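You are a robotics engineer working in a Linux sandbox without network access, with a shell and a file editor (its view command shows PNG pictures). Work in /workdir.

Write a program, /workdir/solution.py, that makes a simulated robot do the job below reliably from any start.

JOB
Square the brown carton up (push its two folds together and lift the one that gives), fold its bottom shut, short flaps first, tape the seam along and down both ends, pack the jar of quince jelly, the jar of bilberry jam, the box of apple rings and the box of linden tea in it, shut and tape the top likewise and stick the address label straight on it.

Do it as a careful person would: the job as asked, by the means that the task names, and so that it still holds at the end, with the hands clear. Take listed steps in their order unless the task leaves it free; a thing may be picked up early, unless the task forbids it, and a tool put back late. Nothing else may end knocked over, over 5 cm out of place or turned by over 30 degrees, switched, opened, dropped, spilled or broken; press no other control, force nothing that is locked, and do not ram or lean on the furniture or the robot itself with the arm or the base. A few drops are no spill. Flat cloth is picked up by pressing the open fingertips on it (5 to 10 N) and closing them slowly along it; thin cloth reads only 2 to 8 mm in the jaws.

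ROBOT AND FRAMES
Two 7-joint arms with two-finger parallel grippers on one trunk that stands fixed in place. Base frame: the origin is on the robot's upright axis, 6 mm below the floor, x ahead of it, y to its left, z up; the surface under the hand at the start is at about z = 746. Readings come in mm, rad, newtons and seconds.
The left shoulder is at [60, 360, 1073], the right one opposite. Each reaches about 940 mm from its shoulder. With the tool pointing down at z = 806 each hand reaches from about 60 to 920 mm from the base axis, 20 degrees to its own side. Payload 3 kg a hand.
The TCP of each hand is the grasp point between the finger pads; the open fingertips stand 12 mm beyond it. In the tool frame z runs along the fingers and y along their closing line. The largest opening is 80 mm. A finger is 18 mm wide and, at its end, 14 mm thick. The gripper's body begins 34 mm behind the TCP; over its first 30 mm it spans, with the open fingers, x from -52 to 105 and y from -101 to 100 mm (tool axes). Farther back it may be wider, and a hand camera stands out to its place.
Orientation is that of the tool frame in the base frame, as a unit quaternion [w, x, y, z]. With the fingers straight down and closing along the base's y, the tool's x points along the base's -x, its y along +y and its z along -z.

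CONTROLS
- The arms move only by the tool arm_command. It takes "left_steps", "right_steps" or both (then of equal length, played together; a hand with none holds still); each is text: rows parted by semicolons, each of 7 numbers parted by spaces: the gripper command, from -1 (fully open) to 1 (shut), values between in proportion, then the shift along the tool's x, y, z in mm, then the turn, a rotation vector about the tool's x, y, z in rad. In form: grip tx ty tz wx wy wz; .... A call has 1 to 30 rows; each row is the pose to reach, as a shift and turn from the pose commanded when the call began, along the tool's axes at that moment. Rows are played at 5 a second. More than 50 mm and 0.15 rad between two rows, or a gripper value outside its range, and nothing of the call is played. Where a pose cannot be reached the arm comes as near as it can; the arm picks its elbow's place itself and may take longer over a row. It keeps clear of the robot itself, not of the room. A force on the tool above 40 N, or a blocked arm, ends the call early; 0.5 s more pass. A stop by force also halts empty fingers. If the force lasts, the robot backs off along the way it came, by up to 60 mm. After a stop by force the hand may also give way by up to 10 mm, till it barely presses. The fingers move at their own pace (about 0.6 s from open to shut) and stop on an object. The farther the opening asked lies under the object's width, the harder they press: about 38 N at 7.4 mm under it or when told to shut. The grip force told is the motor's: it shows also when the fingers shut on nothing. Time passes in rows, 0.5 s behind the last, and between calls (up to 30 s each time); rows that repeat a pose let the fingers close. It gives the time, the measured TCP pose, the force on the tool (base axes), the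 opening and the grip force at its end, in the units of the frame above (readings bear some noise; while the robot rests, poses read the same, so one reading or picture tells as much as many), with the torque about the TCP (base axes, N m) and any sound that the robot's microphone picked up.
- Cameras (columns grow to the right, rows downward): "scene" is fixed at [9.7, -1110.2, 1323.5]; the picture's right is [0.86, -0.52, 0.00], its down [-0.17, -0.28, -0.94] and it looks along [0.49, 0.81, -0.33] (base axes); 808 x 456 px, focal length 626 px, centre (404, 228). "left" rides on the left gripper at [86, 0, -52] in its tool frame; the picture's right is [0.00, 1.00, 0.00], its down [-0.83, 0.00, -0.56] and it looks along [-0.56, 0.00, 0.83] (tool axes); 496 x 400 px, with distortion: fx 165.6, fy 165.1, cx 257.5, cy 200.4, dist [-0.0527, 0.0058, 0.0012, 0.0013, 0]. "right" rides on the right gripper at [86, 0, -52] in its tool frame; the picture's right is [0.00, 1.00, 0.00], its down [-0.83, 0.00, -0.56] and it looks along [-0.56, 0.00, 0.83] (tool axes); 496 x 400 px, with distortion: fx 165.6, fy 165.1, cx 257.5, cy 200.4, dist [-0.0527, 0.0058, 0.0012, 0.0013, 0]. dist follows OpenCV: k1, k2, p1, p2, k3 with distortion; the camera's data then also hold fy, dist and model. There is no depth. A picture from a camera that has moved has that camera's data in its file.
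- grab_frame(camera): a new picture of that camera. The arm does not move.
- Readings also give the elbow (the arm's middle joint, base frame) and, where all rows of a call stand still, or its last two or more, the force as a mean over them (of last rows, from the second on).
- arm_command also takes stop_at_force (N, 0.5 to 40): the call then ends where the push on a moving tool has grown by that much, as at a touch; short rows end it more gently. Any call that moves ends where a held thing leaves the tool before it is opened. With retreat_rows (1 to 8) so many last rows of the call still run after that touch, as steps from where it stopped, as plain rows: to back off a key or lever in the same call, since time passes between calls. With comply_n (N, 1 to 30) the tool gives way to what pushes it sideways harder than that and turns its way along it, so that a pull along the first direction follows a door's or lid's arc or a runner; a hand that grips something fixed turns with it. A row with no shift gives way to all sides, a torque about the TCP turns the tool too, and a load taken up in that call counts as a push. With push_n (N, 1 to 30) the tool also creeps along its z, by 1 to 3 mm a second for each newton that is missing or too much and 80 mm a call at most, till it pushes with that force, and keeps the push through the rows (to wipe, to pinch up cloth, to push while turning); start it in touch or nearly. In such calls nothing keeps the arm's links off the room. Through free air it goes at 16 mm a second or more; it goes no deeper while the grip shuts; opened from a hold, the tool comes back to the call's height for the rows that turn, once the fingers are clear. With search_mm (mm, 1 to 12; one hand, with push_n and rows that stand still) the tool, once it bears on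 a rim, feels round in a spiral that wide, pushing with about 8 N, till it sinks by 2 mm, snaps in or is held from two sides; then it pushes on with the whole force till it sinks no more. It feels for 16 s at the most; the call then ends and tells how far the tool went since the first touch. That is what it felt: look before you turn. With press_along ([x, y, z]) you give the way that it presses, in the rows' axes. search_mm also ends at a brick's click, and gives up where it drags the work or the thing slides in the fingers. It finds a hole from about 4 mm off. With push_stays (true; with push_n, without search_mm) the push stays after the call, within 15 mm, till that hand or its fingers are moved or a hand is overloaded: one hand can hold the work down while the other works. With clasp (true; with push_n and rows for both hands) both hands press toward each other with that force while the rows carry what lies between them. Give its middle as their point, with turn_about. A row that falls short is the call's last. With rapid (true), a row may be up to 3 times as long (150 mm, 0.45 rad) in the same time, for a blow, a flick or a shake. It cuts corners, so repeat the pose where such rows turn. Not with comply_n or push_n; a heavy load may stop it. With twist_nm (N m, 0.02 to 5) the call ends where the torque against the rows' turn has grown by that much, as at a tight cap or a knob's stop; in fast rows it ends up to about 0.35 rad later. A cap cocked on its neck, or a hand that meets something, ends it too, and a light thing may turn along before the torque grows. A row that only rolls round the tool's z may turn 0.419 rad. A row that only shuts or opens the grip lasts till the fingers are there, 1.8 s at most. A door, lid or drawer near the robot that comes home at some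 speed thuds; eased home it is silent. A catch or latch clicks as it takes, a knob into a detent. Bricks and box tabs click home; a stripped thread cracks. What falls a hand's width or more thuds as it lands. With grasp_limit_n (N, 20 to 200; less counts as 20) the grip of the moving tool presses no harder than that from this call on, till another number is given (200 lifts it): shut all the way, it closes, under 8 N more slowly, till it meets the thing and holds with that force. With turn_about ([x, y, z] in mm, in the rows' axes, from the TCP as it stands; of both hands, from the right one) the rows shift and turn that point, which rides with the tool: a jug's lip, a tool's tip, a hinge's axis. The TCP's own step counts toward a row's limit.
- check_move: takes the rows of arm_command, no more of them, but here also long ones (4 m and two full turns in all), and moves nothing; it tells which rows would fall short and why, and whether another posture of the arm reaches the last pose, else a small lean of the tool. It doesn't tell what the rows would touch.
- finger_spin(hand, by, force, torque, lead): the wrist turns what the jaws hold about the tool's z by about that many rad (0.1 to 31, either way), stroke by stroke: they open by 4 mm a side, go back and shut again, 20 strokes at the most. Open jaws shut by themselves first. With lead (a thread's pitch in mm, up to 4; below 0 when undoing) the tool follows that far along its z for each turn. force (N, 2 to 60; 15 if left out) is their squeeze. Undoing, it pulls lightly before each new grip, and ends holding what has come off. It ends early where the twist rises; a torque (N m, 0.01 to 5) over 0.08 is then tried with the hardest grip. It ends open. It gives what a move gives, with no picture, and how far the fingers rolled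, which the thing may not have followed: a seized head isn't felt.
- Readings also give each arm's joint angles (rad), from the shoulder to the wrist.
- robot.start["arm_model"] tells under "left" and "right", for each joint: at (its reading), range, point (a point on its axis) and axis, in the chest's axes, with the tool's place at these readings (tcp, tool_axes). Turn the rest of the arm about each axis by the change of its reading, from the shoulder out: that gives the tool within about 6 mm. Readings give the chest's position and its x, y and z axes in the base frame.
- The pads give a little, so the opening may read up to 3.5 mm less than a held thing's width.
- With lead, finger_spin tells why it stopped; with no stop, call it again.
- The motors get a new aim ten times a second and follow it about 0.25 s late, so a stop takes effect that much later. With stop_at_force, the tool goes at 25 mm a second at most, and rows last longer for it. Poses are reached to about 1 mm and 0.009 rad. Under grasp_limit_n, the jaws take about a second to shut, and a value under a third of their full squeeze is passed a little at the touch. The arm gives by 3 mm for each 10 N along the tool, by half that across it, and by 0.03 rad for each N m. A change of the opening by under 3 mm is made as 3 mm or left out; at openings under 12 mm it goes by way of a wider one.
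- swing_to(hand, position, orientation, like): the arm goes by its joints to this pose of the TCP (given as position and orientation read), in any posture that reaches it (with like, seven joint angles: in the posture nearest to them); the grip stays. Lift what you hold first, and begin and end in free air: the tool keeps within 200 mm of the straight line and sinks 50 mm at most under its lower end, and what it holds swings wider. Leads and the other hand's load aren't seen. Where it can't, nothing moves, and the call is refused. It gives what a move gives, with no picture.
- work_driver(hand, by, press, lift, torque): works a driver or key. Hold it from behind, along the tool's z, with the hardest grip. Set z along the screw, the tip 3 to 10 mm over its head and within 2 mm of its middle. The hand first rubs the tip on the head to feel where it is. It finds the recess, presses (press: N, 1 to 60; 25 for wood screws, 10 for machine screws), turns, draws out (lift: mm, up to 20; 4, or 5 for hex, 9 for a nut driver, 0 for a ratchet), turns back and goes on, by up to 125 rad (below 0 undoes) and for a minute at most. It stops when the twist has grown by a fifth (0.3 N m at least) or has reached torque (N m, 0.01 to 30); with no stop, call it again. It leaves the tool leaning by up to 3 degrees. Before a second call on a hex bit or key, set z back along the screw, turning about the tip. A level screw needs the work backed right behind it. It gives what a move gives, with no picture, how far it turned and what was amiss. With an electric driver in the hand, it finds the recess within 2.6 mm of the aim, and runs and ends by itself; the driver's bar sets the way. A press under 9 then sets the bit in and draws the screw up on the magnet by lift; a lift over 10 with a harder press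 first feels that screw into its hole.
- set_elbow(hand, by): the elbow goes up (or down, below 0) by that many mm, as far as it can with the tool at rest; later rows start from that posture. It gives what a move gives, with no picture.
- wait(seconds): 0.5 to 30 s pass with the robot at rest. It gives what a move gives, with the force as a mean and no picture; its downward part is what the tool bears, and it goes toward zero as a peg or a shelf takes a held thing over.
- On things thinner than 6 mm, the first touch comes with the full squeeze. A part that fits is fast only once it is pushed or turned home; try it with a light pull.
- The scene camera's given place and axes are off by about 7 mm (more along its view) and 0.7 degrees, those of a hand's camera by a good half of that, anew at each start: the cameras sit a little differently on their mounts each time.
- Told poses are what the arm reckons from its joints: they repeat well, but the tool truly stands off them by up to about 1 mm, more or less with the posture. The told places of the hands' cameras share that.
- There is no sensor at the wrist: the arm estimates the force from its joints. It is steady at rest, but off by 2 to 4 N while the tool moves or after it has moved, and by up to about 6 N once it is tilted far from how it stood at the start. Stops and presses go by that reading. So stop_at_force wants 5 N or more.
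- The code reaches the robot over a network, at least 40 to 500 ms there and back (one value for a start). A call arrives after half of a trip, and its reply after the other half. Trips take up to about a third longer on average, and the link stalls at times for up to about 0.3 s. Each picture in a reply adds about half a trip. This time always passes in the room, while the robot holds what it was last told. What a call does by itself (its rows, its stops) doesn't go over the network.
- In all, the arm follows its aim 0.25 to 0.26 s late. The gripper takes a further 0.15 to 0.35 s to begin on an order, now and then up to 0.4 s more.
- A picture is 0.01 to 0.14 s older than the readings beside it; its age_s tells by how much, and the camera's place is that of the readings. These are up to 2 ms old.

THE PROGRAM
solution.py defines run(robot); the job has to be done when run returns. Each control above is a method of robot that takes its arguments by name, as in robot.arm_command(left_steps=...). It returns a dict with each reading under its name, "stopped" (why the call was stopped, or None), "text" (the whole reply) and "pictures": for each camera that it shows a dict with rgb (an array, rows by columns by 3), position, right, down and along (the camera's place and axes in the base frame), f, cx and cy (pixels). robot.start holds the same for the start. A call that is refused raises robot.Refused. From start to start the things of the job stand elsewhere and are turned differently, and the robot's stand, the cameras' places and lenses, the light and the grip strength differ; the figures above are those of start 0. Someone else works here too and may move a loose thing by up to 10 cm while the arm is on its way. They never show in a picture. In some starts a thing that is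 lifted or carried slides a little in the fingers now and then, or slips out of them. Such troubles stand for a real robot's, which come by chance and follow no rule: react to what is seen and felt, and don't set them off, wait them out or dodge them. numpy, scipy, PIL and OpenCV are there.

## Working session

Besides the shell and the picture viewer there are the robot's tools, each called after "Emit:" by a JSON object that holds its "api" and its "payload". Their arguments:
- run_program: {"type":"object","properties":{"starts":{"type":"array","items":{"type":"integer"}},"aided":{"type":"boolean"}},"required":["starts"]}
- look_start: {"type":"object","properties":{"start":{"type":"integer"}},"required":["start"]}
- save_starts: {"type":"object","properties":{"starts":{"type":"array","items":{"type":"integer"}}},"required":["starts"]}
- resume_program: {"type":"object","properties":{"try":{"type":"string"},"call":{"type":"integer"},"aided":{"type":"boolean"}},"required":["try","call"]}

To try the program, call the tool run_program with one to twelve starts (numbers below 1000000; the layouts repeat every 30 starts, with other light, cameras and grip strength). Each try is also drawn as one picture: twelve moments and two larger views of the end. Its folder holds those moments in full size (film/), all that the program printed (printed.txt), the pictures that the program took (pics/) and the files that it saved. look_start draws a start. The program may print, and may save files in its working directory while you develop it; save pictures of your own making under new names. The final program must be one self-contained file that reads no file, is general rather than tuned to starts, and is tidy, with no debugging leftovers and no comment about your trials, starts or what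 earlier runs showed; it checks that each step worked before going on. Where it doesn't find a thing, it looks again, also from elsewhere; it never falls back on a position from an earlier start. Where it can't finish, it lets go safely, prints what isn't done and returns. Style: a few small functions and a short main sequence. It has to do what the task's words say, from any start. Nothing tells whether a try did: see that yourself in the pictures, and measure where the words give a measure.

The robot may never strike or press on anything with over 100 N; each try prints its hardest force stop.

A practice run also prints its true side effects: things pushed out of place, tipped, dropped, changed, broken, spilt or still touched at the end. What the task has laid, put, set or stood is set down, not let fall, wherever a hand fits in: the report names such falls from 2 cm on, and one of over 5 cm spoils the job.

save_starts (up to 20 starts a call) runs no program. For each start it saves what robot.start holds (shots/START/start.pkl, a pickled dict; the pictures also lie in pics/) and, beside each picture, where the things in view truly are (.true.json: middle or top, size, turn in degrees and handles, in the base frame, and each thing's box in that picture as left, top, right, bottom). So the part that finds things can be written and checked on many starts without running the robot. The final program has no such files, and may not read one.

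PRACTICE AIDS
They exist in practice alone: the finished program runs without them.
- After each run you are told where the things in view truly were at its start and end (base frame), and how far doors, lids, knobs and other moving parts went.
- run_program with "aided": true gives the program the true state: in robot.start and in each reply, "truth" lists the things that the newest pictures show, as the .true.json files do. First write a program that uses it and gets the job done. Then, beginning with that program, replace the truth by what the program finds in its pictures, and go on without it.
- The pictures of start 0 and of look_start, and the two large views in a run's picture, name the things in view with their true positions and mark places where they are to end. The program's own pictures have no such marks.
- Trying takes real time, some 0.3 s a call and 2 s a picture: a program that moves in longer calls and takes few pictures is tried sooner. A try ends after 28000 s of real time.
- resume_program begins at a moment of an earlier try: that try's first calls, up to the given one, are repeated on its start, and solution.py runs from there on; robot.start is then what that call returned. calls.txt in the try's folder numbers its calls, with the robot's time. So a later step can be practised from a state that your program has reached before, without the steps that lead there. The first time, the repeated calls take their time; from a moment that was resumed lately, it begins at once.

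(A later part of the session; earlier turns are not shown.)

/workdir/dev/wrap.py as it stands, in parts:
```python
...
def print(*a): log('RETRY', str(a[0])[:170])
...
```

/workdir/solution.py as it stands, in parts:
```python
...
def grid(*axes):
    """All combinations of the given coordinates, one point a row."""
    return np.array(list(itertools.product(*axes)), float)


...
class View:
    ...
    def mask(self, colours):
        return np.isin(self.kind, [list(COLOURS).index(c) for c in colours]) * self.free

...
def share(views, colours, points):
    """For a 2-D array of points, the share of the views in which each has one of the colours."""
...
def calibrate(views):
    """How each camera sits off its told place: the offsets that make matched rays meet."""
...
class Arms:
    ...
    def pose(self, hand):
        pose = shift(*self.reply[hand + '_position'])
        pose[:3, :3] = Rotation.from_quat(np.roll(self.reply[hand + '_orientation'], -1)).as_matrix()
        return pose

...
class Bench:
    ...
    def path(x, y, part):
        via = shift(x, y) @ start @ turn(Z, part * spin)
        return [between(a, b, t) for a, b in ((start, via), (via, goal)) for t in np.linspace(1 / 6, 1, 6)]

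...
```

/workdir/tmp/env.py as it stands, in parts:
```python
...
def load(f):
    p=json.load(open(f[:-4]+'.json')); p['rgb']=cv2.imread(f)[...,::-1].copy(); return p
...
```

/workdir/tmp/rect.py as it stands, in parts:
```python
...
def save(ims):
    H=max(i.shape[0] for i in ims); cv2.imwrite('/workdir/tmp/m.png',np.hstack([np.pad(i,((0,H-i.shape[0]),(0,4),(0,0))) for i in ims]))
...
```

View /workdir/tmp/end_117.png

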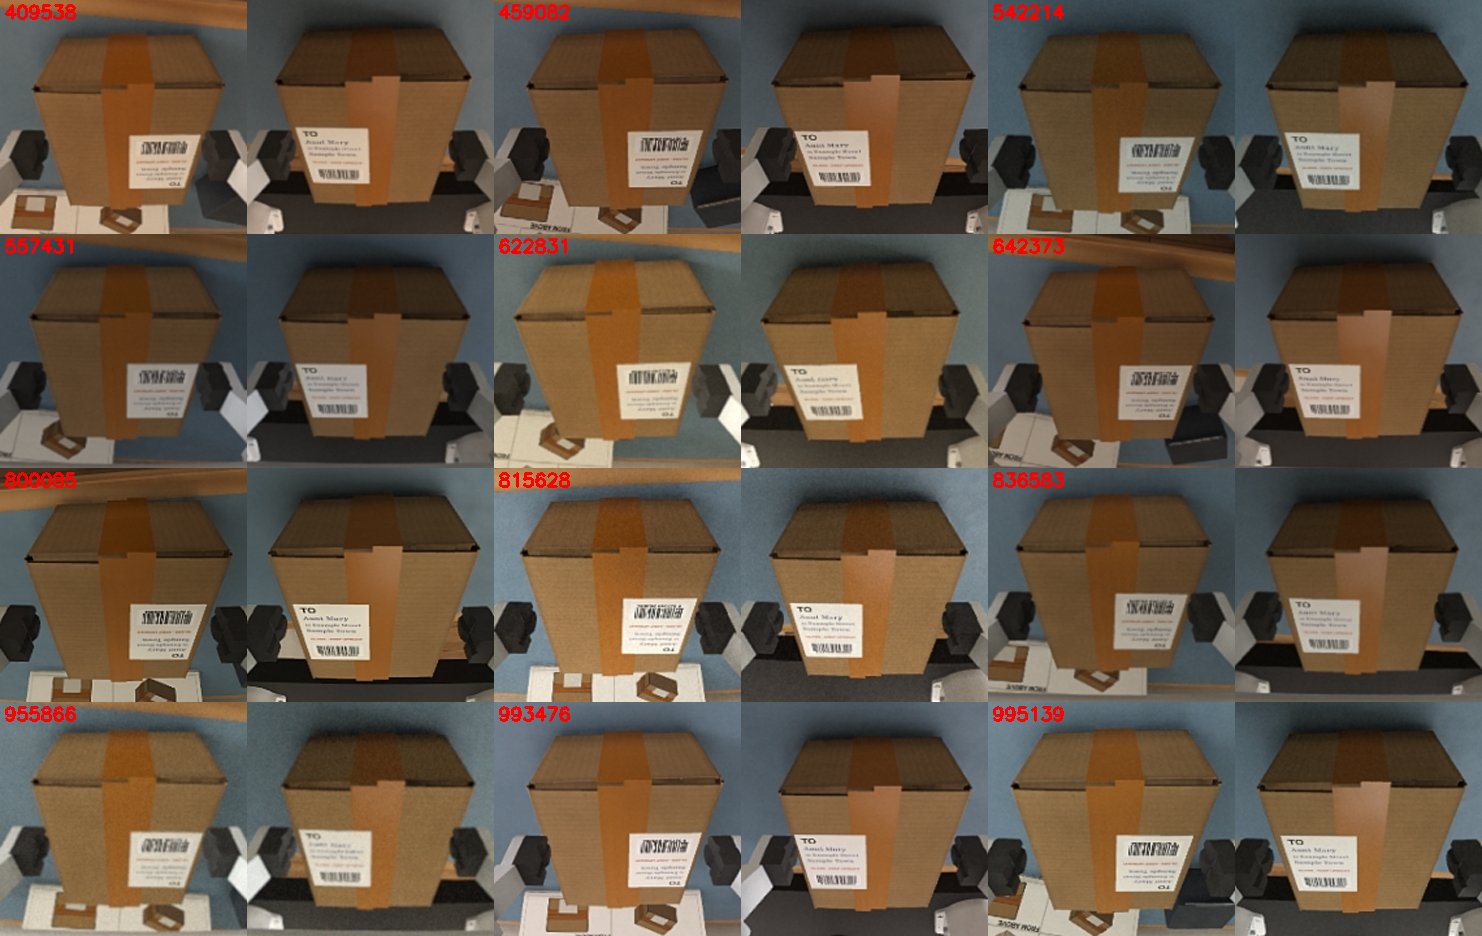

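View /workdir/runs/117_start622831/film.png

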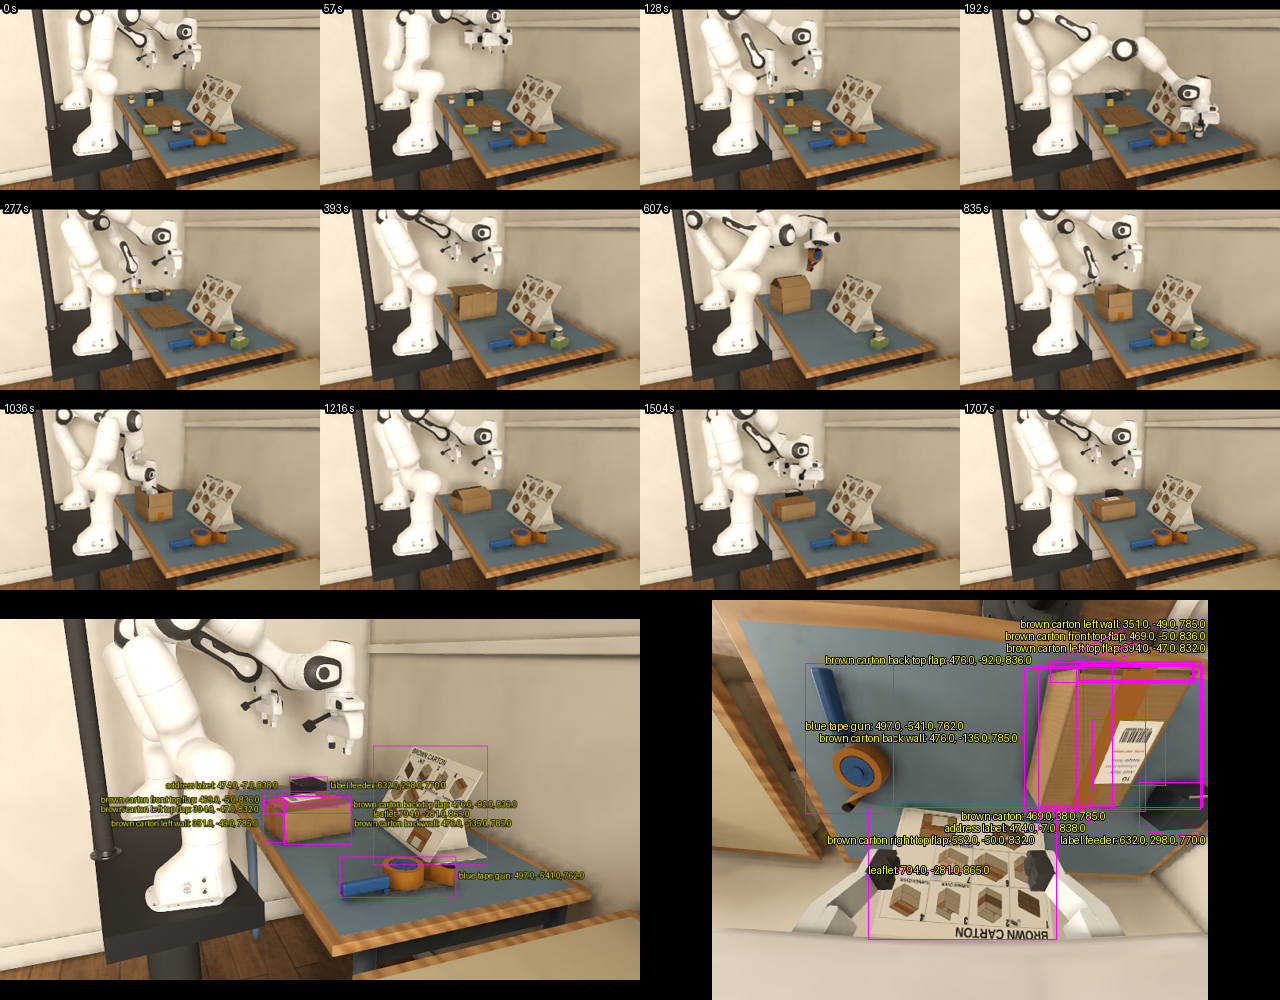

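View /workdir/runs/117_start542214/film.png

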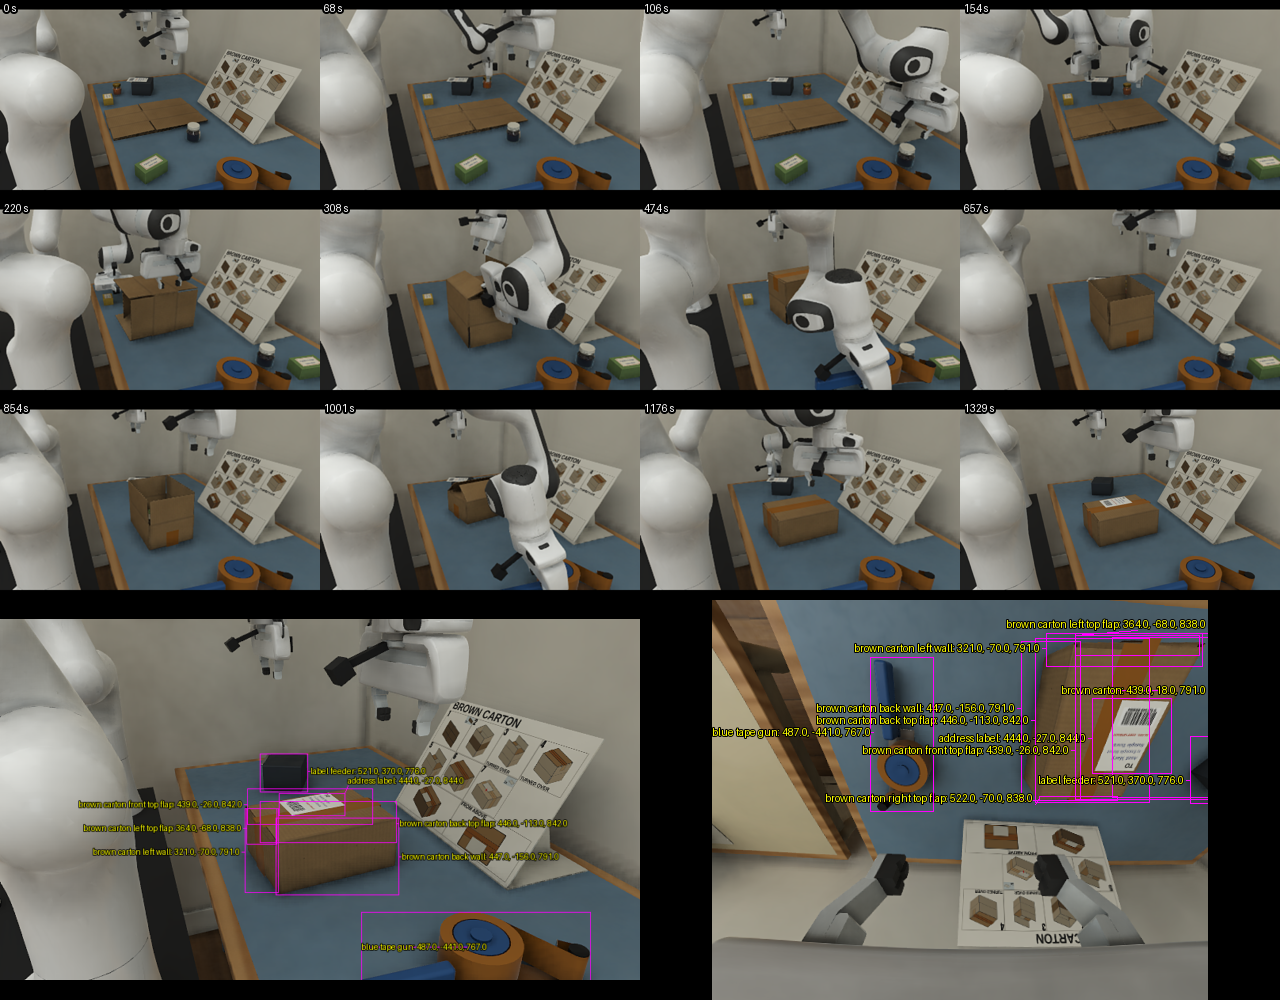

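```bash
cd /workdir && sed -n 718,800p solution.py; grep -n "def search" -A32 solution.py; grep -n "^def fit" -A45 solution.py; grep -n "'feeder'" solution.py | head -8; ls tmp/*.py *.py | tr '\n' ' '; ls runs/117_start622831/pics | grep png | head -36 | tr '\n' ' '
```

```text
    bench.table = Part((), np.array([(x, y, z) for x, y in corners for z in (-1e3, 1e3)]))


def slots_on_left(flat, views):
    """Whether the dark slots between the flaps lie left of the flat carton's middle."""
    def brightness(side):
        lines = grid([*range(-120, -60, 5), *range(65, 125, 5)], side * np.arange(22, 46), (12,)).reshape(24, 24, 3)
        pixels = [view.project(apply(flat, lines)) for view in views]
        across = sum(sample(view.smooth[..., 0], spots).mean(0) for view, spots in zip(views, pixels)
                     if sample(view.free, spots).min() > .99)
        return np.min(across) / (np.max(across) + 1)
    return brightness(1) < brightness(-1)


def survey(bench):
    """Calibrate the hands' cameras, and find the table and everything on it."""
    bench.mounts, bench.at = dict.fromkeys(SIDE, np.eye(4)), {}
    views = bench.look() + bench.look_around()
    bench.mounts = calibrate(views)
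    for view in views:
        view.pose = view.pose @ bench.mounts[view.hand]
    find_table(bench, views)
    for name, form in bench.shapes.items():
        bench.at[name], _ = bench.search(name, form, views, free_height=True)
    bench.top = np.median([bench.at[name][2, 3] for name in (*GOODS, 'feeder', 'tape gun')]) - .5
    for name, pose in bench.at.items():
        bench.at[name], quality = fit(bench.shapes[name], views, above(pose, bench.top - pose[2, 3]))
        if quality < .35:
            raise Failed(f'the {name} is not to be seen')
    if not slots_on_left(bench.at['carton'], views):
        bench.at['carton'] = bench.at['carton'] @ turn(Z, 180)
    for pair in (BOXES, JARS):
        bench.hand_for.update(zip(sorted(pair, key=lambda name: -bench.at[name][1, 3]), SIDE))


# ------------------------------------------------------------------ hand poses at the carton
# The carton's frame stands on the table under its middle, with y along its length.

FLAT_TO_TUBE = shift(y=HALF_WIDTH)
GUN_GRIP = shift(-30, -17, 25) @ turn(Y, -15) @ DOWN
BEHIND_PLATE = [shift(-51, -17, 27) @ turn(Y, 8) @ turn(Z, roll) for roll in (0, 180)]
SECOND_GRIP = shift(-80, -17, 26) @ turn(Y, -20) @ turn(Z, 180) @ DOWN
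ON_LYING_LID = [shift(30, 0, 27) @ turn(Y, tilt) @ turn(Z, yaw) @ DOWN for tilt, yaw in ((22, 180), (47, 0))]
LAYING_OVER = shift(-24, 0, 47) @ turn(Y, -60) @ turn(Z, 180) @ DOWN
ROLLER = np.array([142.5, -51.5, 29])
LABEL_PLACE = level(40, 0, TOP_RIM + CARD, -90)


def fold_push(hand, angle, depth=0):
    """The fingertips' edge in the notch of a fold, with the short walls at an angle. The left fold stays down."""
    if hand == 'left':
        lean = np.interp(angle, (20, 50, 92), (12, 15, 38))
        height = 18 * sin(lean) + np.interp(lean, (12, 26, 38), (0, 2.5, 8.5))
        return tips((0, HALF_LENGTH + CARD * sin(angle) - depth * cos(angle), height), aim(hand, lean, 90), -9)
    radius = 2 * HALF_WIDTH - depth
    return tips((0, -HALF_LENGTH - radius * cos(angle), CARD + radius * sin(angle)), aim(hand, 6, 90), -9)


def fold_side(hand):
    """The same fingertips on the table, just outside the flat carton's fold."""
    return shift(0, SIDE[hand] * 12, -8 * (hand == 'right')) @ fold_push(hand, 2)


def flap_tuck(angle):
    """The left fingertips on the lying carton's left bottom flap."""
    point = -46.5 - 55 * cos(angle) - CARD * sin(angle), HALF_LENGTH - 55 * sin(angle) + CARD * cos(angle), 103
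    return tips(point, turn(Z, min(angle / 2, 33)) @ aim('left', 80, -90))


def clasp(hand, height, roll, off=0):
    """Open fingertips on an end wall, rolled about the carton's length, with the wrist raised."""
    tilt = 14 * cos(roll)
    point = 0, SIDE[hand] * (HALF_LENGTH + off + 7 * abs(sin(tilt))), 0
    return shift(z=height) @ turn(Y, roll) @ tips(point, aim(hand, 90 - tilt, -90))


def on_flap(hinge, angle, radius):
    """Distance from the carton's middle and height over the hinge of a spot on a flap's outer face."""
    return hinge - radius * sin(angle) + CARD * cos(angle), radius * cos(angle) + CARD * sin(angle)


def edge_press(hand, angle, depth):
    """Shut fingers on the free edge of the short flap on the hand's side."""
618:    def search(self, name, form, views, free_height=False):
619-        """Find a thing round where it was last, or anywhere on the table. Gives its pose and how well it fits."""
620-        last, others = self.at.get(name, shift(650)), set(self.at) - {name}
621-
622-        def vacant(points):
623-            free = (self.inset(points) > -30) & (self.room(points + Z * 30, others) > 12)
624-            if name not in GOODS:
625-                return free
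626-            table_hidden = share(views, ('table',), points + Z * 12) < .6
627-            return free & table_hidden & (self.room(points, others & {'leaflet'}) > 12)
628-
629-        def refined(rough, score):
630-            if name not in ('tape gun', 'feeder', *JARS):
631-                rough = rough @ turn(Z, 180 * (rough[:3, 0] @ last[:3, 0] < 0))
632-            pose, quality = fit(form, views, rough, free_height)
633-            return pose, quality * (name not in GOODS or vacant(pose[None, None, :3, 3]).item()), score
634-        reach = (360, 360) if name in self.at else (520, 820)
635-        candidates = scan(LEAFLET_FOOT if name == 'leaflet' else form, views, (*last[:2, 3], self.top), reach, vacant)
636-        return max(itertools.starmap(refined, candidates), key=lambda found: found[1] + found[2] / 2)[:2]
637-
638-    def forms(self, name):
639-        """The shapes that a thing may have now."""
640-        return next((forms for forms in FORMS if self.shapes[name] in forms), [self.shapes[name]])
641-
642-    def in_place(self, name, views, within=15):
643-        """Whether the views show a thing near where it was; if so, its pose and form are brought up to date."""
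644-        def best_form(start):
645-            return max(((*fit(form, views, start), form) for form in self.forms(name)), key=lambda found: found[1])
646-        pose, quality, form = best_form(self.at[name])
647-        if quality < .7:
648-            elsewhere = best_form(self.search(name, self.shapes[name], views)[0])
649-            if elsewhere[1] > quality + .1 * (quality > .38):
650-                pose, quality, form = elsewhere
356:def fit(parts, views, pose, free_height=False):
357-    """Lay a shape's outline on the edges in the views. Gives the pose and the share of the outline that fits."""
358-    held = np.diag([.02, .02, .02 if free_height else 1e6, .02])
359-    for reach in (12, 8, 5, 5):
360-        found = np.vstack([edges(view, part, pose, reach) for view in views for part in parts if part.colours])
361-        rates, miss = np.hsplit(found[np.isfinite(found[:, 4])], [4])
362-        change = np.zeros((4, 1))
363-        for slack in np.geomspace(reach / 2, .7, 12):
364-            weights = 1 / (1 + ((miss - rates @ change) / slack) ** 2) ** 2
365-            change = np.linalg.solve(rates.T @ (weights * rates) + held, rates.T @ (weights * miss))
366-        pose = pose @ level(*change[:, 0])
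367-    return pose, np.sum(abs(miss - rates @ change) < 1.5) / max(len(found), 30)
368-
369-
370-# ------------------------------------------------------------------ the arms
371-
372-DOWN, DRAWN_BACK = turn(Y, 180), shift(z=-70)
373-HOME_JOINTS = [0.1, 0, 0, 2.3, 0, 1.0, 0.1]
374-SHOULDERS, WRIST = {'left': (60, 360, 1073), 'right': (60, -360, 1073)}, (0, 0, -207)
375-
376-
377-class Failed(Exception):
378-    """A step did not work."""
379-
380-
381-class Blocked(Failed):
382-    """A hand has met something."""
383-
384-
385-class Unreachable(Failed):
386-    """An arm has not got to a pose."""
387-
388-
389-class Slipped(Failed):
390-    """What was held has left the fingers."""
391-
392-
393-def aim(hand, lean=0, twist=0, pitch=0):
394-    """Fingers down, then: pitch lifts the camera, twist swings it outward, lean lays the wrist outward."""
395-    return turn(X, -SIDE[hand] * lean) @ turn(Z, -SIDE[hand] * twist) @ turn(Y, pitch) @ DOWN
396-
397-
398-def tips(point, orientation, x=0, y=0):
399-    """The tool pose that puts a spot of the fingertips' plane on a point."""
400-    return shift(*point) @ orientation @ shift(-x, -y, -12)
401-
139:    'feeder': [block((), 114, 76, 0, 75), Part(('black',), grid((-33, 85), (-60, 60), (0, 72))),
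159:GOODS, FIXED = BOXES + JARS, ('feeder', 'tape gun', 'leaflet')
580:        self.at, self.spots, self.hand_for = {}, {}, {'feeder': 'left', 'tape gun': 'right'}
630:            if name not in ('tape gun', 'feeder', *JARS):
742:    bench.top = np.median([bench.at[name][2, 3] for name in (*GOODS, 'feeder', 'tape gun')]) - .5
1507:    arms, feeder = bench.arms, bench.at['feeder']
1518:    feeder = bench.approach('feeder', lambda: {'left': bench.at['feeder'] @ shift(-20, 0, 200) @ DOWN})
ed.py pp.py show.py solution.py tmp/c2.py tmp/cal.py tmp/cm.py tmp/col.py tmp/e1.py tmp/e2.py tmp/env.py tmp/f1.py tmp/f2.py tmp/f3.py tmp/k1.py tmp/k10.py tmp/k11.py tmp/k12.py tmp/k2.py tmp/k3.py tmp/k4.py tmp/k5.py tmp/k6.py tmp/k7.py tmp/k8.py tmp/k9.py tmp/kin.py tmp/lay.py tmp/m2.py tmp/m255.py tmp/mont.py tmp/pp.py tmp/q1.py tmp/r2.py tmp/rect.py tmp/s.py tmp/solution_107.py tmp/solution_110.py tmp/solution_116.py tmp/solution_117.py tmp/t1.py tmp/t10.py tmp/t11.py tmp/t12.py tmp/t2.py tmp/t3.py tmp/t5.py tmp/t60.py tmp/t61.py tmp/t62.py tmp/t63.py tmp/t64.py tmp/t70.py tmp/t71.py tmp/t72.py tmp/t73.py tmp/t74.py tmp/t75.py tmp/t76.py tmp/t77.py tmp/t78.py tmp/t79.py tmp/t80.py tmp/t81.py tmp/t82.py tmp/t83.py tmp/t84.py tmp/t85.py tmp/t86.py tmp/t9.py tmp/t90.py tmp/t91.py tmp/t92.py tmp/t93.py tmp/t94.py tmp/truth.py tmp/vis.py tmp/z.py 000_left.png 000_right.png 000_scene.png 001_left.png 002_right.png 004_left.png 005_right.png 008_left.png 009_right.png 011_left.png 012_right.png 015_left.png 016_right.png 019_left.png 020_right.png 023_left.png 024_right.png 035_left.png 036_right.png 039_left.png 040_right.png 042_left.png 043_right.png 046_left.png 047_right.png 050_left.png 051_right.png 053_left.png 055_right.png 057_left.png 059_right.png 066_left.png 068_left.png 082_left.png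 088_right.png 090_right.png 
```

```bash
cd /workdir && grep -n "^class View" -B45 -A60 solution.py | cut -c1-170
```

```text
144-    'linden tea': box((*GOLD, 'card'), 75, 48, 36),
145-    'quince jelly': jar(GOLD),
146-    'bilberry jam': jar(('white',)),
147-}
148-FLAT = [Part(BROWN, np.vstack([grid((-134, 134), (202,), (0, 8)), grid((-137, 137), (33, -205.5), (0, 13))]))]
149-TUBE = [skewed(block(BROWN, 274, 246, 0, 178), Z, angle) for angle in range(0, 16, 3)]
150-ON_FLAPS = [skewed(block(BROWN, 177, 244, 0, 273), X, angle) for angle in range(0, 16, 3)]
151-BOTTOM_UP = skewed(block(BROWN, 177, 246, 0, BOTTOM_RIM + 1), X, 2)
152-OPEN = skewed(block(BROWN, 177, 246, 0, 189), X, -2)
153-TOP_UP = skewed(block(BROWN, 177, 246, 0, TOP_RIM + 1), X, -2)
154-LABEL = [block(('white',), 114, 76, -1, 0)]
155-GUN_IN_HAND = posed(SHAPES['tape gun'], turn(X, -90))
156-LEAFLET_FOOT = [Part(('white',), grid((0, 30), (-210, 210), (0, 1)))]
157-FORMS = [TUBE, ON_FLAPS]
158-BOXES, JARS = ('apple rings', 'linden tea'), ('quince jelly', 'bilberry jam')
159-GOODS, FIXED = BOXES + JARS, ('feeder', 'tape gun', 'leaflet')
160-ON_SIDE = shift(-31, 0, 26) @ turn(Y, 90)
161-UPSIDE_DOWN = shift(z=27) @ turn(Y, -4) @ turn(X, 180) @ shift(z=-29)
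162-GUN_ON_EDGE = [posed([HANDLE, ROLL, NOSE], shift(z=height) @ turn(Y, pitch) @ turn(X, 90) @ shift(-38, -9.5, -29))
163-               for height, pitch in ((60, -7), (53, -160))]
164-JELLY, JAM = ('white', *BROWN), ('white', 'black')
165-JAR_ON_LID = [posed(jar((), filling), shift(z=62) @ turn(Y, 180)) for filling in (JELLY, JAM)]
166-TUMBLED = {
167-    'apple rings': [[block(('green', 'white'), a, b, 0, c)] for a, b, c in ((85, 52, 40), (85, 40, 52), (52, 40, 85))],
168-    'linden tea': [[block((*GOLD, 'white'), a, b, 0, c)] for a, b, c in ((75, 48, 36), (75, 36, 48), (48, 36, 75))],
169-    'quince jelly': [posed(jar(GOLD, JELLY), ON_SIDE), JAR_ON_LID[0]],
170-    'bilberry jam': [posed(jar(('white',), JAM), ON_SIDE), JAR_ON_LID[1]],
171-    'tape gun': [posed([HANDLE, ROLL, NOSE, SIDE_PLATE], UPSIDE_DOWN), *GUN_ON_EDGE],
172-}
173-
174-
175-def hand_parts(gap):
176-    """The corners of the fingers, the body, the camera and the wrist, in the tool's frame."""
177-    fingers = [np.vstack([grid((-9, 9), (s * gap / 2, s * (gap / 2 + 14)), (12,)),
178-                          grid((-11, 11), (s * gap / 2, s * (gap / 2 + 26)), (-14, -34))]) for s in (1, -1)]
179-    return fingers + [grid((-32, 32), (-101, 101), (-34, -100)), grid((-52, -32), (-35, 35), (-40, -100)),
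180-                      grid((66, 105), (-20, 20), (-34, -72)), grid((-50, 50), (-50, 50), (-100, -260)),
181-                      grid((-22, 22), (-90, 90), (-100, -134))]
182-
183-
184-# ------------------------------------------------------------------ pictures
185-
186-CAMERA = shift(86, 0, -52) @ turn(Y, -34.17) @ turn(Z, 90)
187-
188-
189:class View:
190-    """A picture from a hand, with the true place of its camera."""
191-
192-    def __init__(self, hand, picture, gap, mount):
193-        self.hand, self.rgb = hand, np.ascontiguousarray(picture['rgb'], np.uint8)
194-        self.pose = shift(*picture['position'])
195-        axes = np.column_stack([picture[axis] for axis in ('right', 'down', 'along')])
196-        self.pose[:3, :3] = Rotation.from_matrix(axes).as_matrix()
197-        self.pose = self.pose @ mount
198-        self.lens = np.array([[picture['f'], 0, picture['cx']], [0, picture.get('fy', picture['f']), picture['cy']],
199-                              [0, 0, 1]])
200-        self.dist = np.array(picture.get('dist', np.zeros(5)), float)
201-        own = np.zeros(self.rgb.shape[:2], np.uint8)
202-        shell = int(self.pixels(apply(inv(CAMERA), (26, 0, -34)))[1])
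203-        own[shell:] = 1
204-        for finger in hand_parts(gap)[:2]:
205-            cv2.fillConvexPoly(own, cv2.convexHull(self.pixels(apply(inv(CAMERA), finger)).astype(np.int32)), 1)
206-        self.free = 1 - cv2.dilate(own, np.ones((17, 17))).astype(np.float32)
207-        self.smooth = cv2.GaussianBlur(self.rgb.astype(np.float32), (0, 0), .6) + 2
208-        red, green, blue = np.log(self.smooth / np.median(self.smooth[-40:, 100:-100], (0, 1))).transpose(2, 0, 1)
209-        tint = np.dstack([red - green, green - blue, (red + green + blue) / 3])
210-        self.kind = np.argmin([norm((tint - c) * (1, .7, .15), axis=2) for c in COLOURS.values()], 0)
211-
212-    def mask(self, colours):
213-        return np.isin(self.kind, [list(COLOURS).index(c) for c in colours]) * self.free
214-
215-    def pixels(self, local):
216-        """Where points given in the camera's frame show; far outside the picture if they don't."""
217-        k1, k2, p1, p2, k3 = self.dist
218-        x, y = (local[..., i] / np.maximum(local[..., 2], 1e-3) for i in (0, 1))
219-        r2 = x * x + y * y
220-        gain = 1 + r2 * (k1 + r2 * (k2 + r2 * k3))
221-        bent = np.stack([x * gain + 2 * p1 * x * y + p2 * (r2 + 2 * x * x),
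222-                         y * gain + 2 * p2 * x * y + p1 * (r2 + 2 * y * y)], -1)
223-        return np.where(r2[..., None] < 6, bent * self.lens.diagonal()[:2] + self.lens[:2, 2], -99)
224-
225-    def project(self, points):
226-        return self.pixels(apply(inv(self.pose), points))
227-
228-    def features(self):
229-        """Unit rays to the picture's key points, and their descriptors."""
230-        grey = cv2.resize(cv2.cvtColor(self.rgb, cv2.COLOR_RGB2GRAY), None, fx=2, fy=2, interpolation=cv2.INTER_CUBIC)
231-        free = cv2.resize(self.free.astype(np.uint8), grey.shape[::-1])
232-        keys, words = cv2.SIFT_create(1500, 3, .012, 10, 1.6, True).detectAndCompute(grey, free)
233-        spots = (np.array([[key.pt] for key in keys]) - .5) / 2
234-        rays = cv2.undistortPointsIter(spots, self.lens, self.dist, None, None, (3, 50, 1e-9))[:, 0]
235-        rays = np.column_stack([rays, np.ones(len(rays))])
236-        return rays / norm(rays, axis=1)[:, None], np.sqrt(words / words.sum(1)[:, None])
237-
238-
239-def sample(image, pixels):
240-    return cv2.remap(image, pixels.astype(np.float32), None, cv2.INTER_LINEAR)
241-
242-
243-def share(views, colours, points):
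244-    """For a 2-D array of points, the share of the views in which each has one of the colours."""
245-    hits, seen = 0, 1e-6
246-    for view in views:
247-        pixels = view.project(points)
248-        sight = view.pose[:3, 3] - points
249-        weight = (300 / norm(sight, axis=-1)) ** 4
```

```bash
cd /workdir && sed -i 's/S.Arms=lambda r:None/S.Arms=lambda r:type("A",(),{"pose":lambda s,h:S.shift(z=1070)})()/' tmp/t95.py && timeout 560 python3 tmp/t95.py
```

```text
['feeder', 'tape gun', 'leaflet', 'apple rings', 'linden tea', 'quince jelly', 'bilberry jam']
runs/110_start143 14 749.1 [0.73, 0.55, 0.43, 0.81, 0.81, 0.78, 0.91, 0.82] [518. 383. 749.] -15 
runs/110_start145 14 747.9 [0.75, 0.68, 0.44, 0.82, 0.86, 0.71, 0.87, 0.66] [687. 307. 748.] -27 
runs/110_start146 14 730.1 [0.77, 0.51, 0.43, 0.82, 0.78, 0.72, 0.84, 0.79] [562. 246. 730.] 2 
runs/110_start147 14 737.9 [0.75, 0.63, 0.45, 0.92, 0.67, 0.63, 0.8, 0.86] [673. 326. 738.] -43 
runs/110_start149 14 749.3 [0.78, 0.75, 0.43, 0.88, 0.84, 0.69, 0.79, 0.68] [807. 325. 749.] -22 
runs/110_start150 14 733.6 [0.78, 0.77, 0.45, 0.92, 0.68, 0.68, 0.95, 0.79] [700. 223. 734.] 1 
runs/110_start151 14 737.7 [0.73, 0.51, 0.47, 0.74, 0.82, 0.74, 0.79, 0.86] [606. 296. 738.] 5 
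runs/110_start152 14 748.7 [0.76, 0.67, 0.44, 0.78, 0.85, 0.88, 0.83, 0.75] [674. 151. 749.] 24 
runs/110_start153 14 740.1 [0.77, 0.45, 0.46, 0.84, 0.79, 0.63, 0.85, 0.75] [651. 348. 740.] 9 
runs/110_start154 14 731.3 [0.74, 0.58, 0.42, 0.83, 0.81, 0.71, 0.87, 0.7] [674. 249. 731.] 31 
runs/110_start155 14 732.5 [0.74, 0.75, 0.43, 0.84, 0.8, 0.67, 0.93, 0.82] [752. 376. 732.] 31 
runs/110_start166 14 732.7 [0.77, 0.62, 0.43, 0.9, 0.74, 0.7, 0.89, 0.73] [565. 377. 733.] -17 
runs/116_start200018 14 742.6 [0.77, 0.61, 0.43, 0.7, 0.82, 0.8, 0.9, 0.78] [704. 247. 743.] -25 
runs/116_start211126 14 741.0 [0.7, 0.65, 0.42, 0.89, 0.8, 0.8, 0.67, 0.73] [788. 202. 741.] -17 
runs/116_start222234 14 735.9 [0.79, 0.52, 0.43, 0.84, 0.72, 0.7, 0.93, 0.63] [499. 383. 736.] -29 
runs/116_start233342 14 735.0 [0.76, 0.66, 0.44, 0.73, 0.88, 0.78, 0.88, 0.74] [674. 151. 735.] 24 
runs/116_start244450 14 734.6 [0.75, 0.7, 0.46, 0.8, 0.82, 0.65, 0.87, 0.79] [739. 176. 735.] -27 
runs/116_start255558 14 730.6 [0.74, 0.6, 0.43, 0.8, 0.8, 0.68, 0.91, 0.84] [592. 270. 731.] 5 
runs/116_start266667 14 741.8 [0.77, 0.74, 0.46, 0.91, 0.64, 0.67, 0.77, 0.84] [769. 269. 742.] -43 
runs/116_start277789 14 733.4 [0.77, 0.63, 0.43, 0.87, 0.78, 0.73, 0.88, 0.82] [612. 294. 733.] 2 
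runs/116_start288890 14 732.2 [0.69, 0.6, 0.43, 0.82, 0.85, 0.65, 0.92, 0.87] [624. 317. 732.] 8 
runs/116_start300021 14 741.9 [0.76, 0.63, 0.45, 0.85, 0.76, 0.79, 0.85, 0.85] [671. 272. 742.] -5 
runs/116_start311122 14 747.4 [0.77, 0.74, 0.46, 0.87, 0.75, 0.7, 0.87, 0.82] [705. 191. 747.] 26 
runs/116_start322228 14 745.8 [0.77, 0.58, 0.44, 0.88, 0.67, 0.77, 0.85, 0.79] [580. 324. 746.] -11 
runs/117_start409538 14 746.6 [0.76, 0.64, 0.45, 0.69, 0.86, 0.77, 0.88, 0.77] [704. 247. 747.] -25 
runs/117_start459082 14 744.9 [0.78, 0.74, 0.47, 0.89, 0.77, 0.72, 0.88, 0.84] [706. 192. 745.] 26 
runs/117_start542214 14 737.4 [0.79, 0.63, 0.44, 0.86, 0.73, 0.67, 0.92, 0.63] [498. 382. 737.] -29 
runs/117_start557431 14 741.2 [0.75, 0.62, 0.48, 0.76, 0.81, 0.65, 0.82, 0.83] [606. 296. 741.] 5 
runs/117_start622831 14 787.9 [0.11, 0.08, 0.17, 0.09, 0.12, 0.07, 0.18, 0.19] [595. 289. 788.] 9 the feeder is not to be seen
runs/117_start642373 14 741.4 [0.81, 0.71, 0.5, 0.86, 0.8, 0.83, 0.73, 0.86] [744. 167. 741.] 18 
runs/117_start800085 14 733.4 [0.72, 0.77, 0.45, 0.86, 0.78, 0.73, 0.91, 0.78] [747. 316. 733.] -15 
runs/117_start815628 14 732.8 [0.77, 0.63, 0.43, 0.86, 0.82, 0.71, 0.9, 0.84] [592. 269. 733.] 5 
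runs/117_start836583 14 738.4 [0.76, 0.54, 0.43, 0.87, 0.78, 0.59, 0.95, 0.74] [650. 348. 738.] 9 
runs/117_start955866 14 741.9 [0.78, 0.65, 0.45, 0.78, 0.81, 0.72, 0.85, 0.77] [731. 309. 742.] 5 
runs/117_start993476 14 735.6 [0.77, 0.57, 0.42, 0.79, 0.8, 0.72, 0.86, 0.84] [561. 247. 736.] 2 
runs/117_start995139 14 742.9 [0.79, 0.62, 0.47, 0.9, 0.66, 0.69, 0.94, 0.83] [714. 178. 743.] -2 
runs/117_start622831 14 732.3 [0.73, 0.59, 0.45, 0.79, 0.82, 0.73, 0.77, 0.86] [606. 296. 732.] 5 
```

```bash
cd /workdir && sed -n 254,292p solution.py; cat > tmp/t96.py <<'E'
import sys; sys.path.insert(0,'tmp')
from t95 import *
from scipy.spatial.transform import Rotation as R
d='runs/117_start622831'
for sl in (slice(0,14),slice(14,28)):
    fs=[f for f in sorted(glob.glob(d+'/pics/*.png')) if '/000_' not in f][sl]
    vs=[load(f) for f in fs]
    m=S.calibrate(vs)
    for h,p in m.items(): print(h,np.round(p[:3,3],1),np.round(R.from_matrix(p[:3,:3]).as_rotvec(degrees=True),2))
    for v in vs: v.pose=v.pose@m[v.hand]
    plane = S.grid(range(100, 1300, 8), range(-900, 900, 8), (0,)).reshape(150, -1, 3)
    print({z: int(np.sum((s:=S.share(vs, ('table',), plane + S.Z * z))*(1-s))) for z in range(690, 800, 6)})
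    if sl.start==0:
        im=Image.new('RGB',(7*248,4*200))
        for i,v in enumerate(vs):
            im.paste(Image.fromarray(v.rgb).resize((248,200)),((i//2)*248,(i%2)*200))
            im.paste(Image.fromarray(np.uint8(v.mask(('table',))*255)).resize((248,200)),((i//2)*248,(i%2)*200+400))
        im.save('tmp/s622.png')
E
python3 tmp/t96.py
```

```text
def matched_rays(views):
    """Pairs of rays to the same spot: both views' numbers and both rays."""
    features = [view.features() for view in views]
    for i, j in itertools.combinations(range(len(views)), 2):
        (rays_i, words_i), (rays_j, words_j) = features[i], features[j]
        other = inv(views[i].pose) @ views[j].pose
        if norm(other[:3, 3]) > 40:
            planes = np.cross(other[:3, 3], rays_i)
            planes /= norm(planes, axis=1)[:, None]
            alike = words_i @ words_j.T * (abs(planes @ other[:3, :3] @ rays_j.T) < .05)
            second, best = np.partition(alike, -2)[:, -2:].T
            mate = alike.argmax(1)
            sure = (alike.argmax(0)[mate] == np.arange(len(mate))) & (best > .92) & (1 - best < .6 * (1 - second))
            yield from ((i, j, rays_i[k], rays_j[mate[k]]) for k in np.flatnonzero(sure))


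def calibrate(views):
    """How each camera sits off its told place: the offsets that make matched rays meet."""
    first, second, rays_a, rays_b = map(np.array, zip(*matched_rays(views)))

    def mounts(offsets):
        return {hand: shift(*o[:3]) @ turn(o[3:], .1) for hand, o in zip(SIDE, offsets.reshape(2, 6))}

    def misses(offsets):
        mount = mounts(offsets)
        poses = np.array([view.pose @ mount[view.hand] for view in views])
        a = np.einsum('nij,nj->ni', poses[first, :3, :3], rays_a)
        b = np.einsum('nij,nj->ni', poses[second, :3, :3], rays_b)
        base = poses[second, :3, 3] - poses[first, :3, 3]
        scale = np.hypot(norm(np.cross(base, a), axis=1), norm(np.cross(base, b), axis=1))
        return np.append(600 * (np.cross(a, b) * base).sum(1) / scale, offsets / 4)

    found = np.zeros(12)
    for scale in (5, 1.5):
        found = least_squares(misses, found, loss='cauchy', f_scale=scale).x
    return mounts(found)


left [-0.9  4.3 -1.6] [-0.16  0.23  0.3 ]
right [ 5.3  0.6 -0.9] [-0.16  0.04 -0.25]
{690: 2111, 696: 2009, 702: 1913, 708: 1822, 714: 1735, 720: 1661, 726: 1589, 732: 1543, 738: 1499, 744: 1474, 750: 1452, 756: 1433, 762: 1414, 768: 1403, 774: 1396, 780: 1384, 786: 1370, 792: 1360, 798: 1354}
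left [-0.5  2.7 -1.5] [-0.29  0.22  0.24]
right [ 5.4  0.8 -0.9] [-0.13  0.1  -0.33]
{690: 1778, 696: 1665, 702: 1550, 708: 1445, 714: 1352, 720: 1259, 726: 1183, 732: 1129, 738: 1102, 744: 1086, 750: 1080, 756: 1078, 762: 1083, 768: 1094, 774: 1107, 780: 1123, 786: 1133, 792: 1145, 798: 1156}
```

View /workdir/tmp/s622.png

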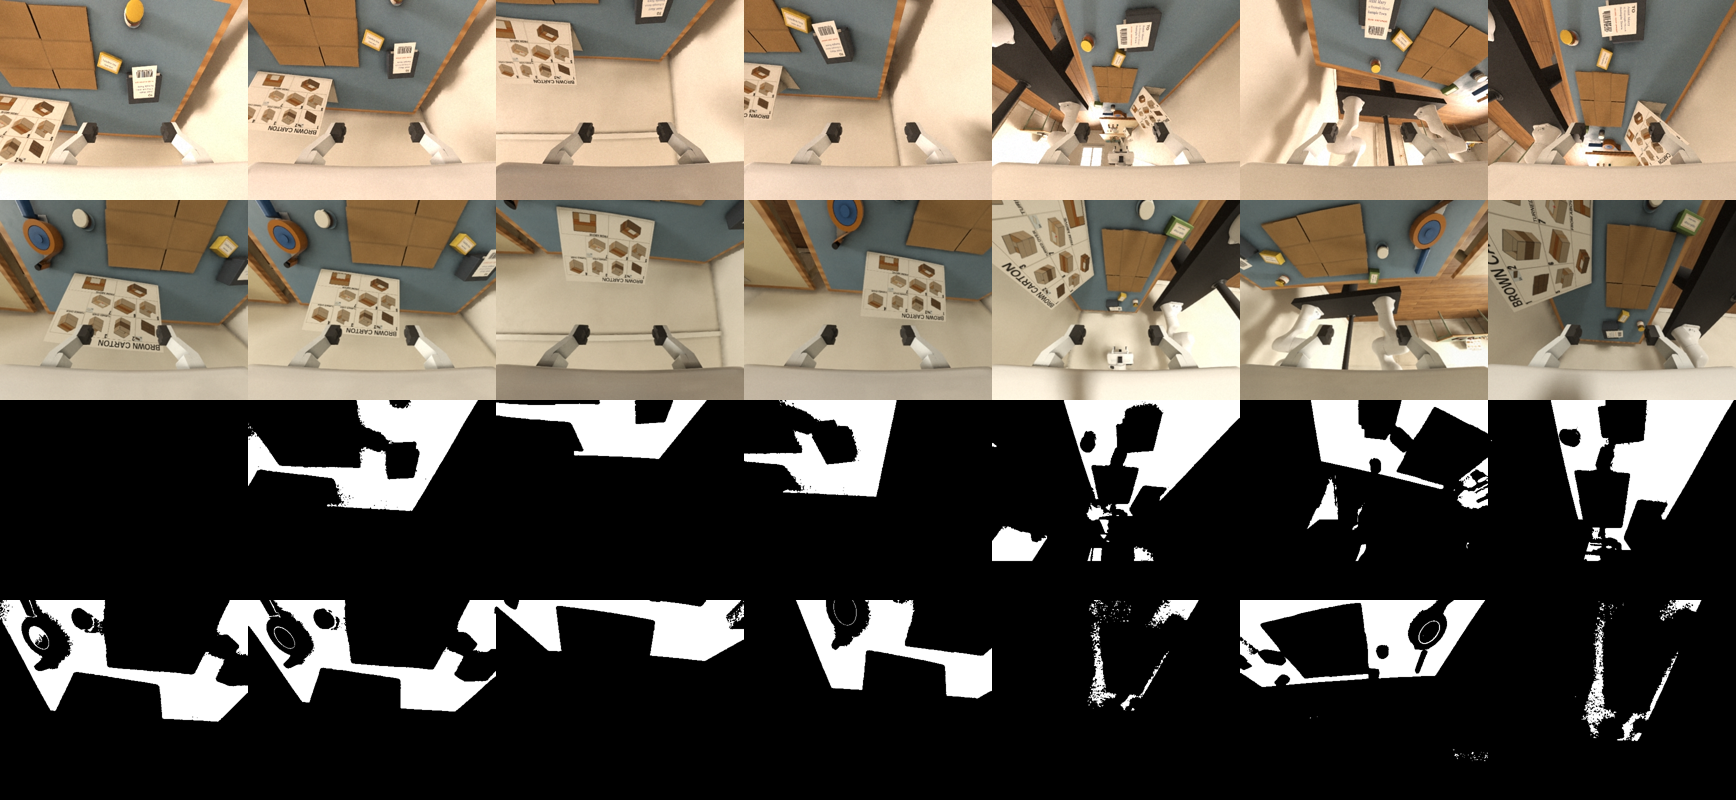

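```bash
cd /workdir && cat > tmp/t97.py <<'E'
import glob,numpy as np
from PIL import Image
from multiprocessing import Pool
def one(a):
    d,h=a
    w=np.array([np.median(np.array(Image.open(f).convert('RGB'))[-40:,100:-100],(0,1)) for f in sorted(glob.glob(f'{d}/pics/*_{h}.png'))])+2
    clip=w.max(1)>254
    t=-np.diff(np.log(w),axis=1); m=np.median(t[~clip],0)
    return d[5:],h,len(w),int(clip.sum()),np.round(m,2),'unclipped dev',np.round(abs(t[~clip]-m).max(0),2),'clipped dev',np.round(abs(t[clip]-m).max(0),2) if clip.any() else '', np.flatnonzero(clip)[:12]
with Pool(6) as p:
    r=p.map(one,[(d,h) for d in sorted(glob.glob('runs/11[067]_*')) for h in ('left','right')])
print(len(r))
for x in r:
    if x[3]: print(*x)
E
python3 tmp/t97.py; sed -n 570,617p solution.py; grep -n "View(" solution.py; grep -n "^COLOURS" -A6 solution.py
```

```text
72
110_start154 right 71 1 [0.01 0.02] unclipped dev [0.04 0.04] clipped dev [0.02 0.03] [57]
116_start288890 right 79 8 [0.09 0.13] unclipped dev [0.05 0.07] clipped dev [0.09 0.13] [ 5  7 15 23 29 54 61 65]
117_start622831 left 87 37 [0.13 0.15] unclipped dev [0.03 0.04] clipped dev [0.13 0.15] [ 0  1  2  8 17 18 19 21 25 28 29 31]
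117_start622831 right 86 2 [0.06 0.11] unclipped dev [0.04 0.08] clipped dev [0.04 0.03] [ 5 66]
117_start955866 right 74 2 [0.02 0.04] unclipped dev [0.04 0.07] clipped dev [0.02 0.04] [16 36]
          (560, 420, 1150, 90, -24), (640, 330, 1150, 170, -19), (600, 230, 1150, 90, 0)]


class Bench:
    """What is known of the table and the things on it."""

    def __init__(self, robot):
        self.arms = Arms(robot)
        self.mounts = dict.fromkeys(SIDE, np.eye(4))
        self.shapes = {**SHAPES, 'carton': FLAT}
        self.at, self.spots, self.hand_for = {}, {}, {'feeder': 'left', 'tape gun': 'right'}
        self.top, self.table, self.busy = self.arms.pose('left')[2, 3] - 330, None, None

    def look(self, hands=SIDE):
        return [View(hand, self.arms.robot.grab_frame(camera=hand)['pictures'][hand], self.arms.gap(hand),
                     self.mounts[hand]) for hand in hands]

    def look_around(self):
        views = []
        for x, y, z, twist, pitch in SURVEY:
            self.arms.move({hand: shift(x, side * y, z) @ aim(hand, 0, twist, pitch) @ shift(*-CAMERA[:3, 3])
                            for hand, side in SIDE.items()})
            views += self.look()
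        return views

    def travel(self, goals, height=330):
        self.arms.travel(goals, self.top + height)

    def home(self, hands=SIDE, out=290):
        """Take the hands up and aside, into an easy posture."""
        height = max(330, size_of(self, 'carton')[2] + 170)
        goals = {hand: shift(470, SIDE[hand] * out, self.top + height) @ DOWN for hand in hands}
        if 'left forearm leant' in self.arms.reply['text']:
            self.arms.call('set_elbow', hand='left', by=300)
        with suppress(Unreachable):
            self.travel(goals, height)
        for hand in hands:
            self.arms.swing(hand, goals[hand])

    def inset(self, points):
        """How far points lie inside the table's edge."""
        return -self.table.distance(points * (1, 1, 0))

    def room(self, points, names):
        """The distance of each point from the nearest of the named things."""
        return np.min([part.distance(apply(inv(self.at[name]), points))
                       for name in names for part in self.shapes[name]], 0, initial=1e3)

584:        return [View(hand, self.arms.robot.grab_frame(camera=hand)['pictures'][hand], self.arms.gap(hand),
91:COLOURS = {'table': (-.21, -.15, -.45), 'card': (.23, .41, -.45), 'gold': (.18, .85, -.3), 'white': (0, .03, .1),
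92-           'green': (-.2, .42, -.35), 'black': (-.05, -.04, -1.3), 'blue': (-.48, -.44, -.6), 'tape': (.42, .74, -.5),
93-           'glare': (.02, .47, .32)}
94-BROWN, GOLD = ('card', 'tape'), ('gold', 'glare')
95-
96-HALF_LENGTH, HALF_WIDTH, WALL, FLAP, CARD = 120, 85, 101, 86.5, 4
97-BOTTOM_RIM, TOP_RIM = FLAP + WALL, CARD + WALL  # heights of the upper hinges, with the bottom up or the top up
```

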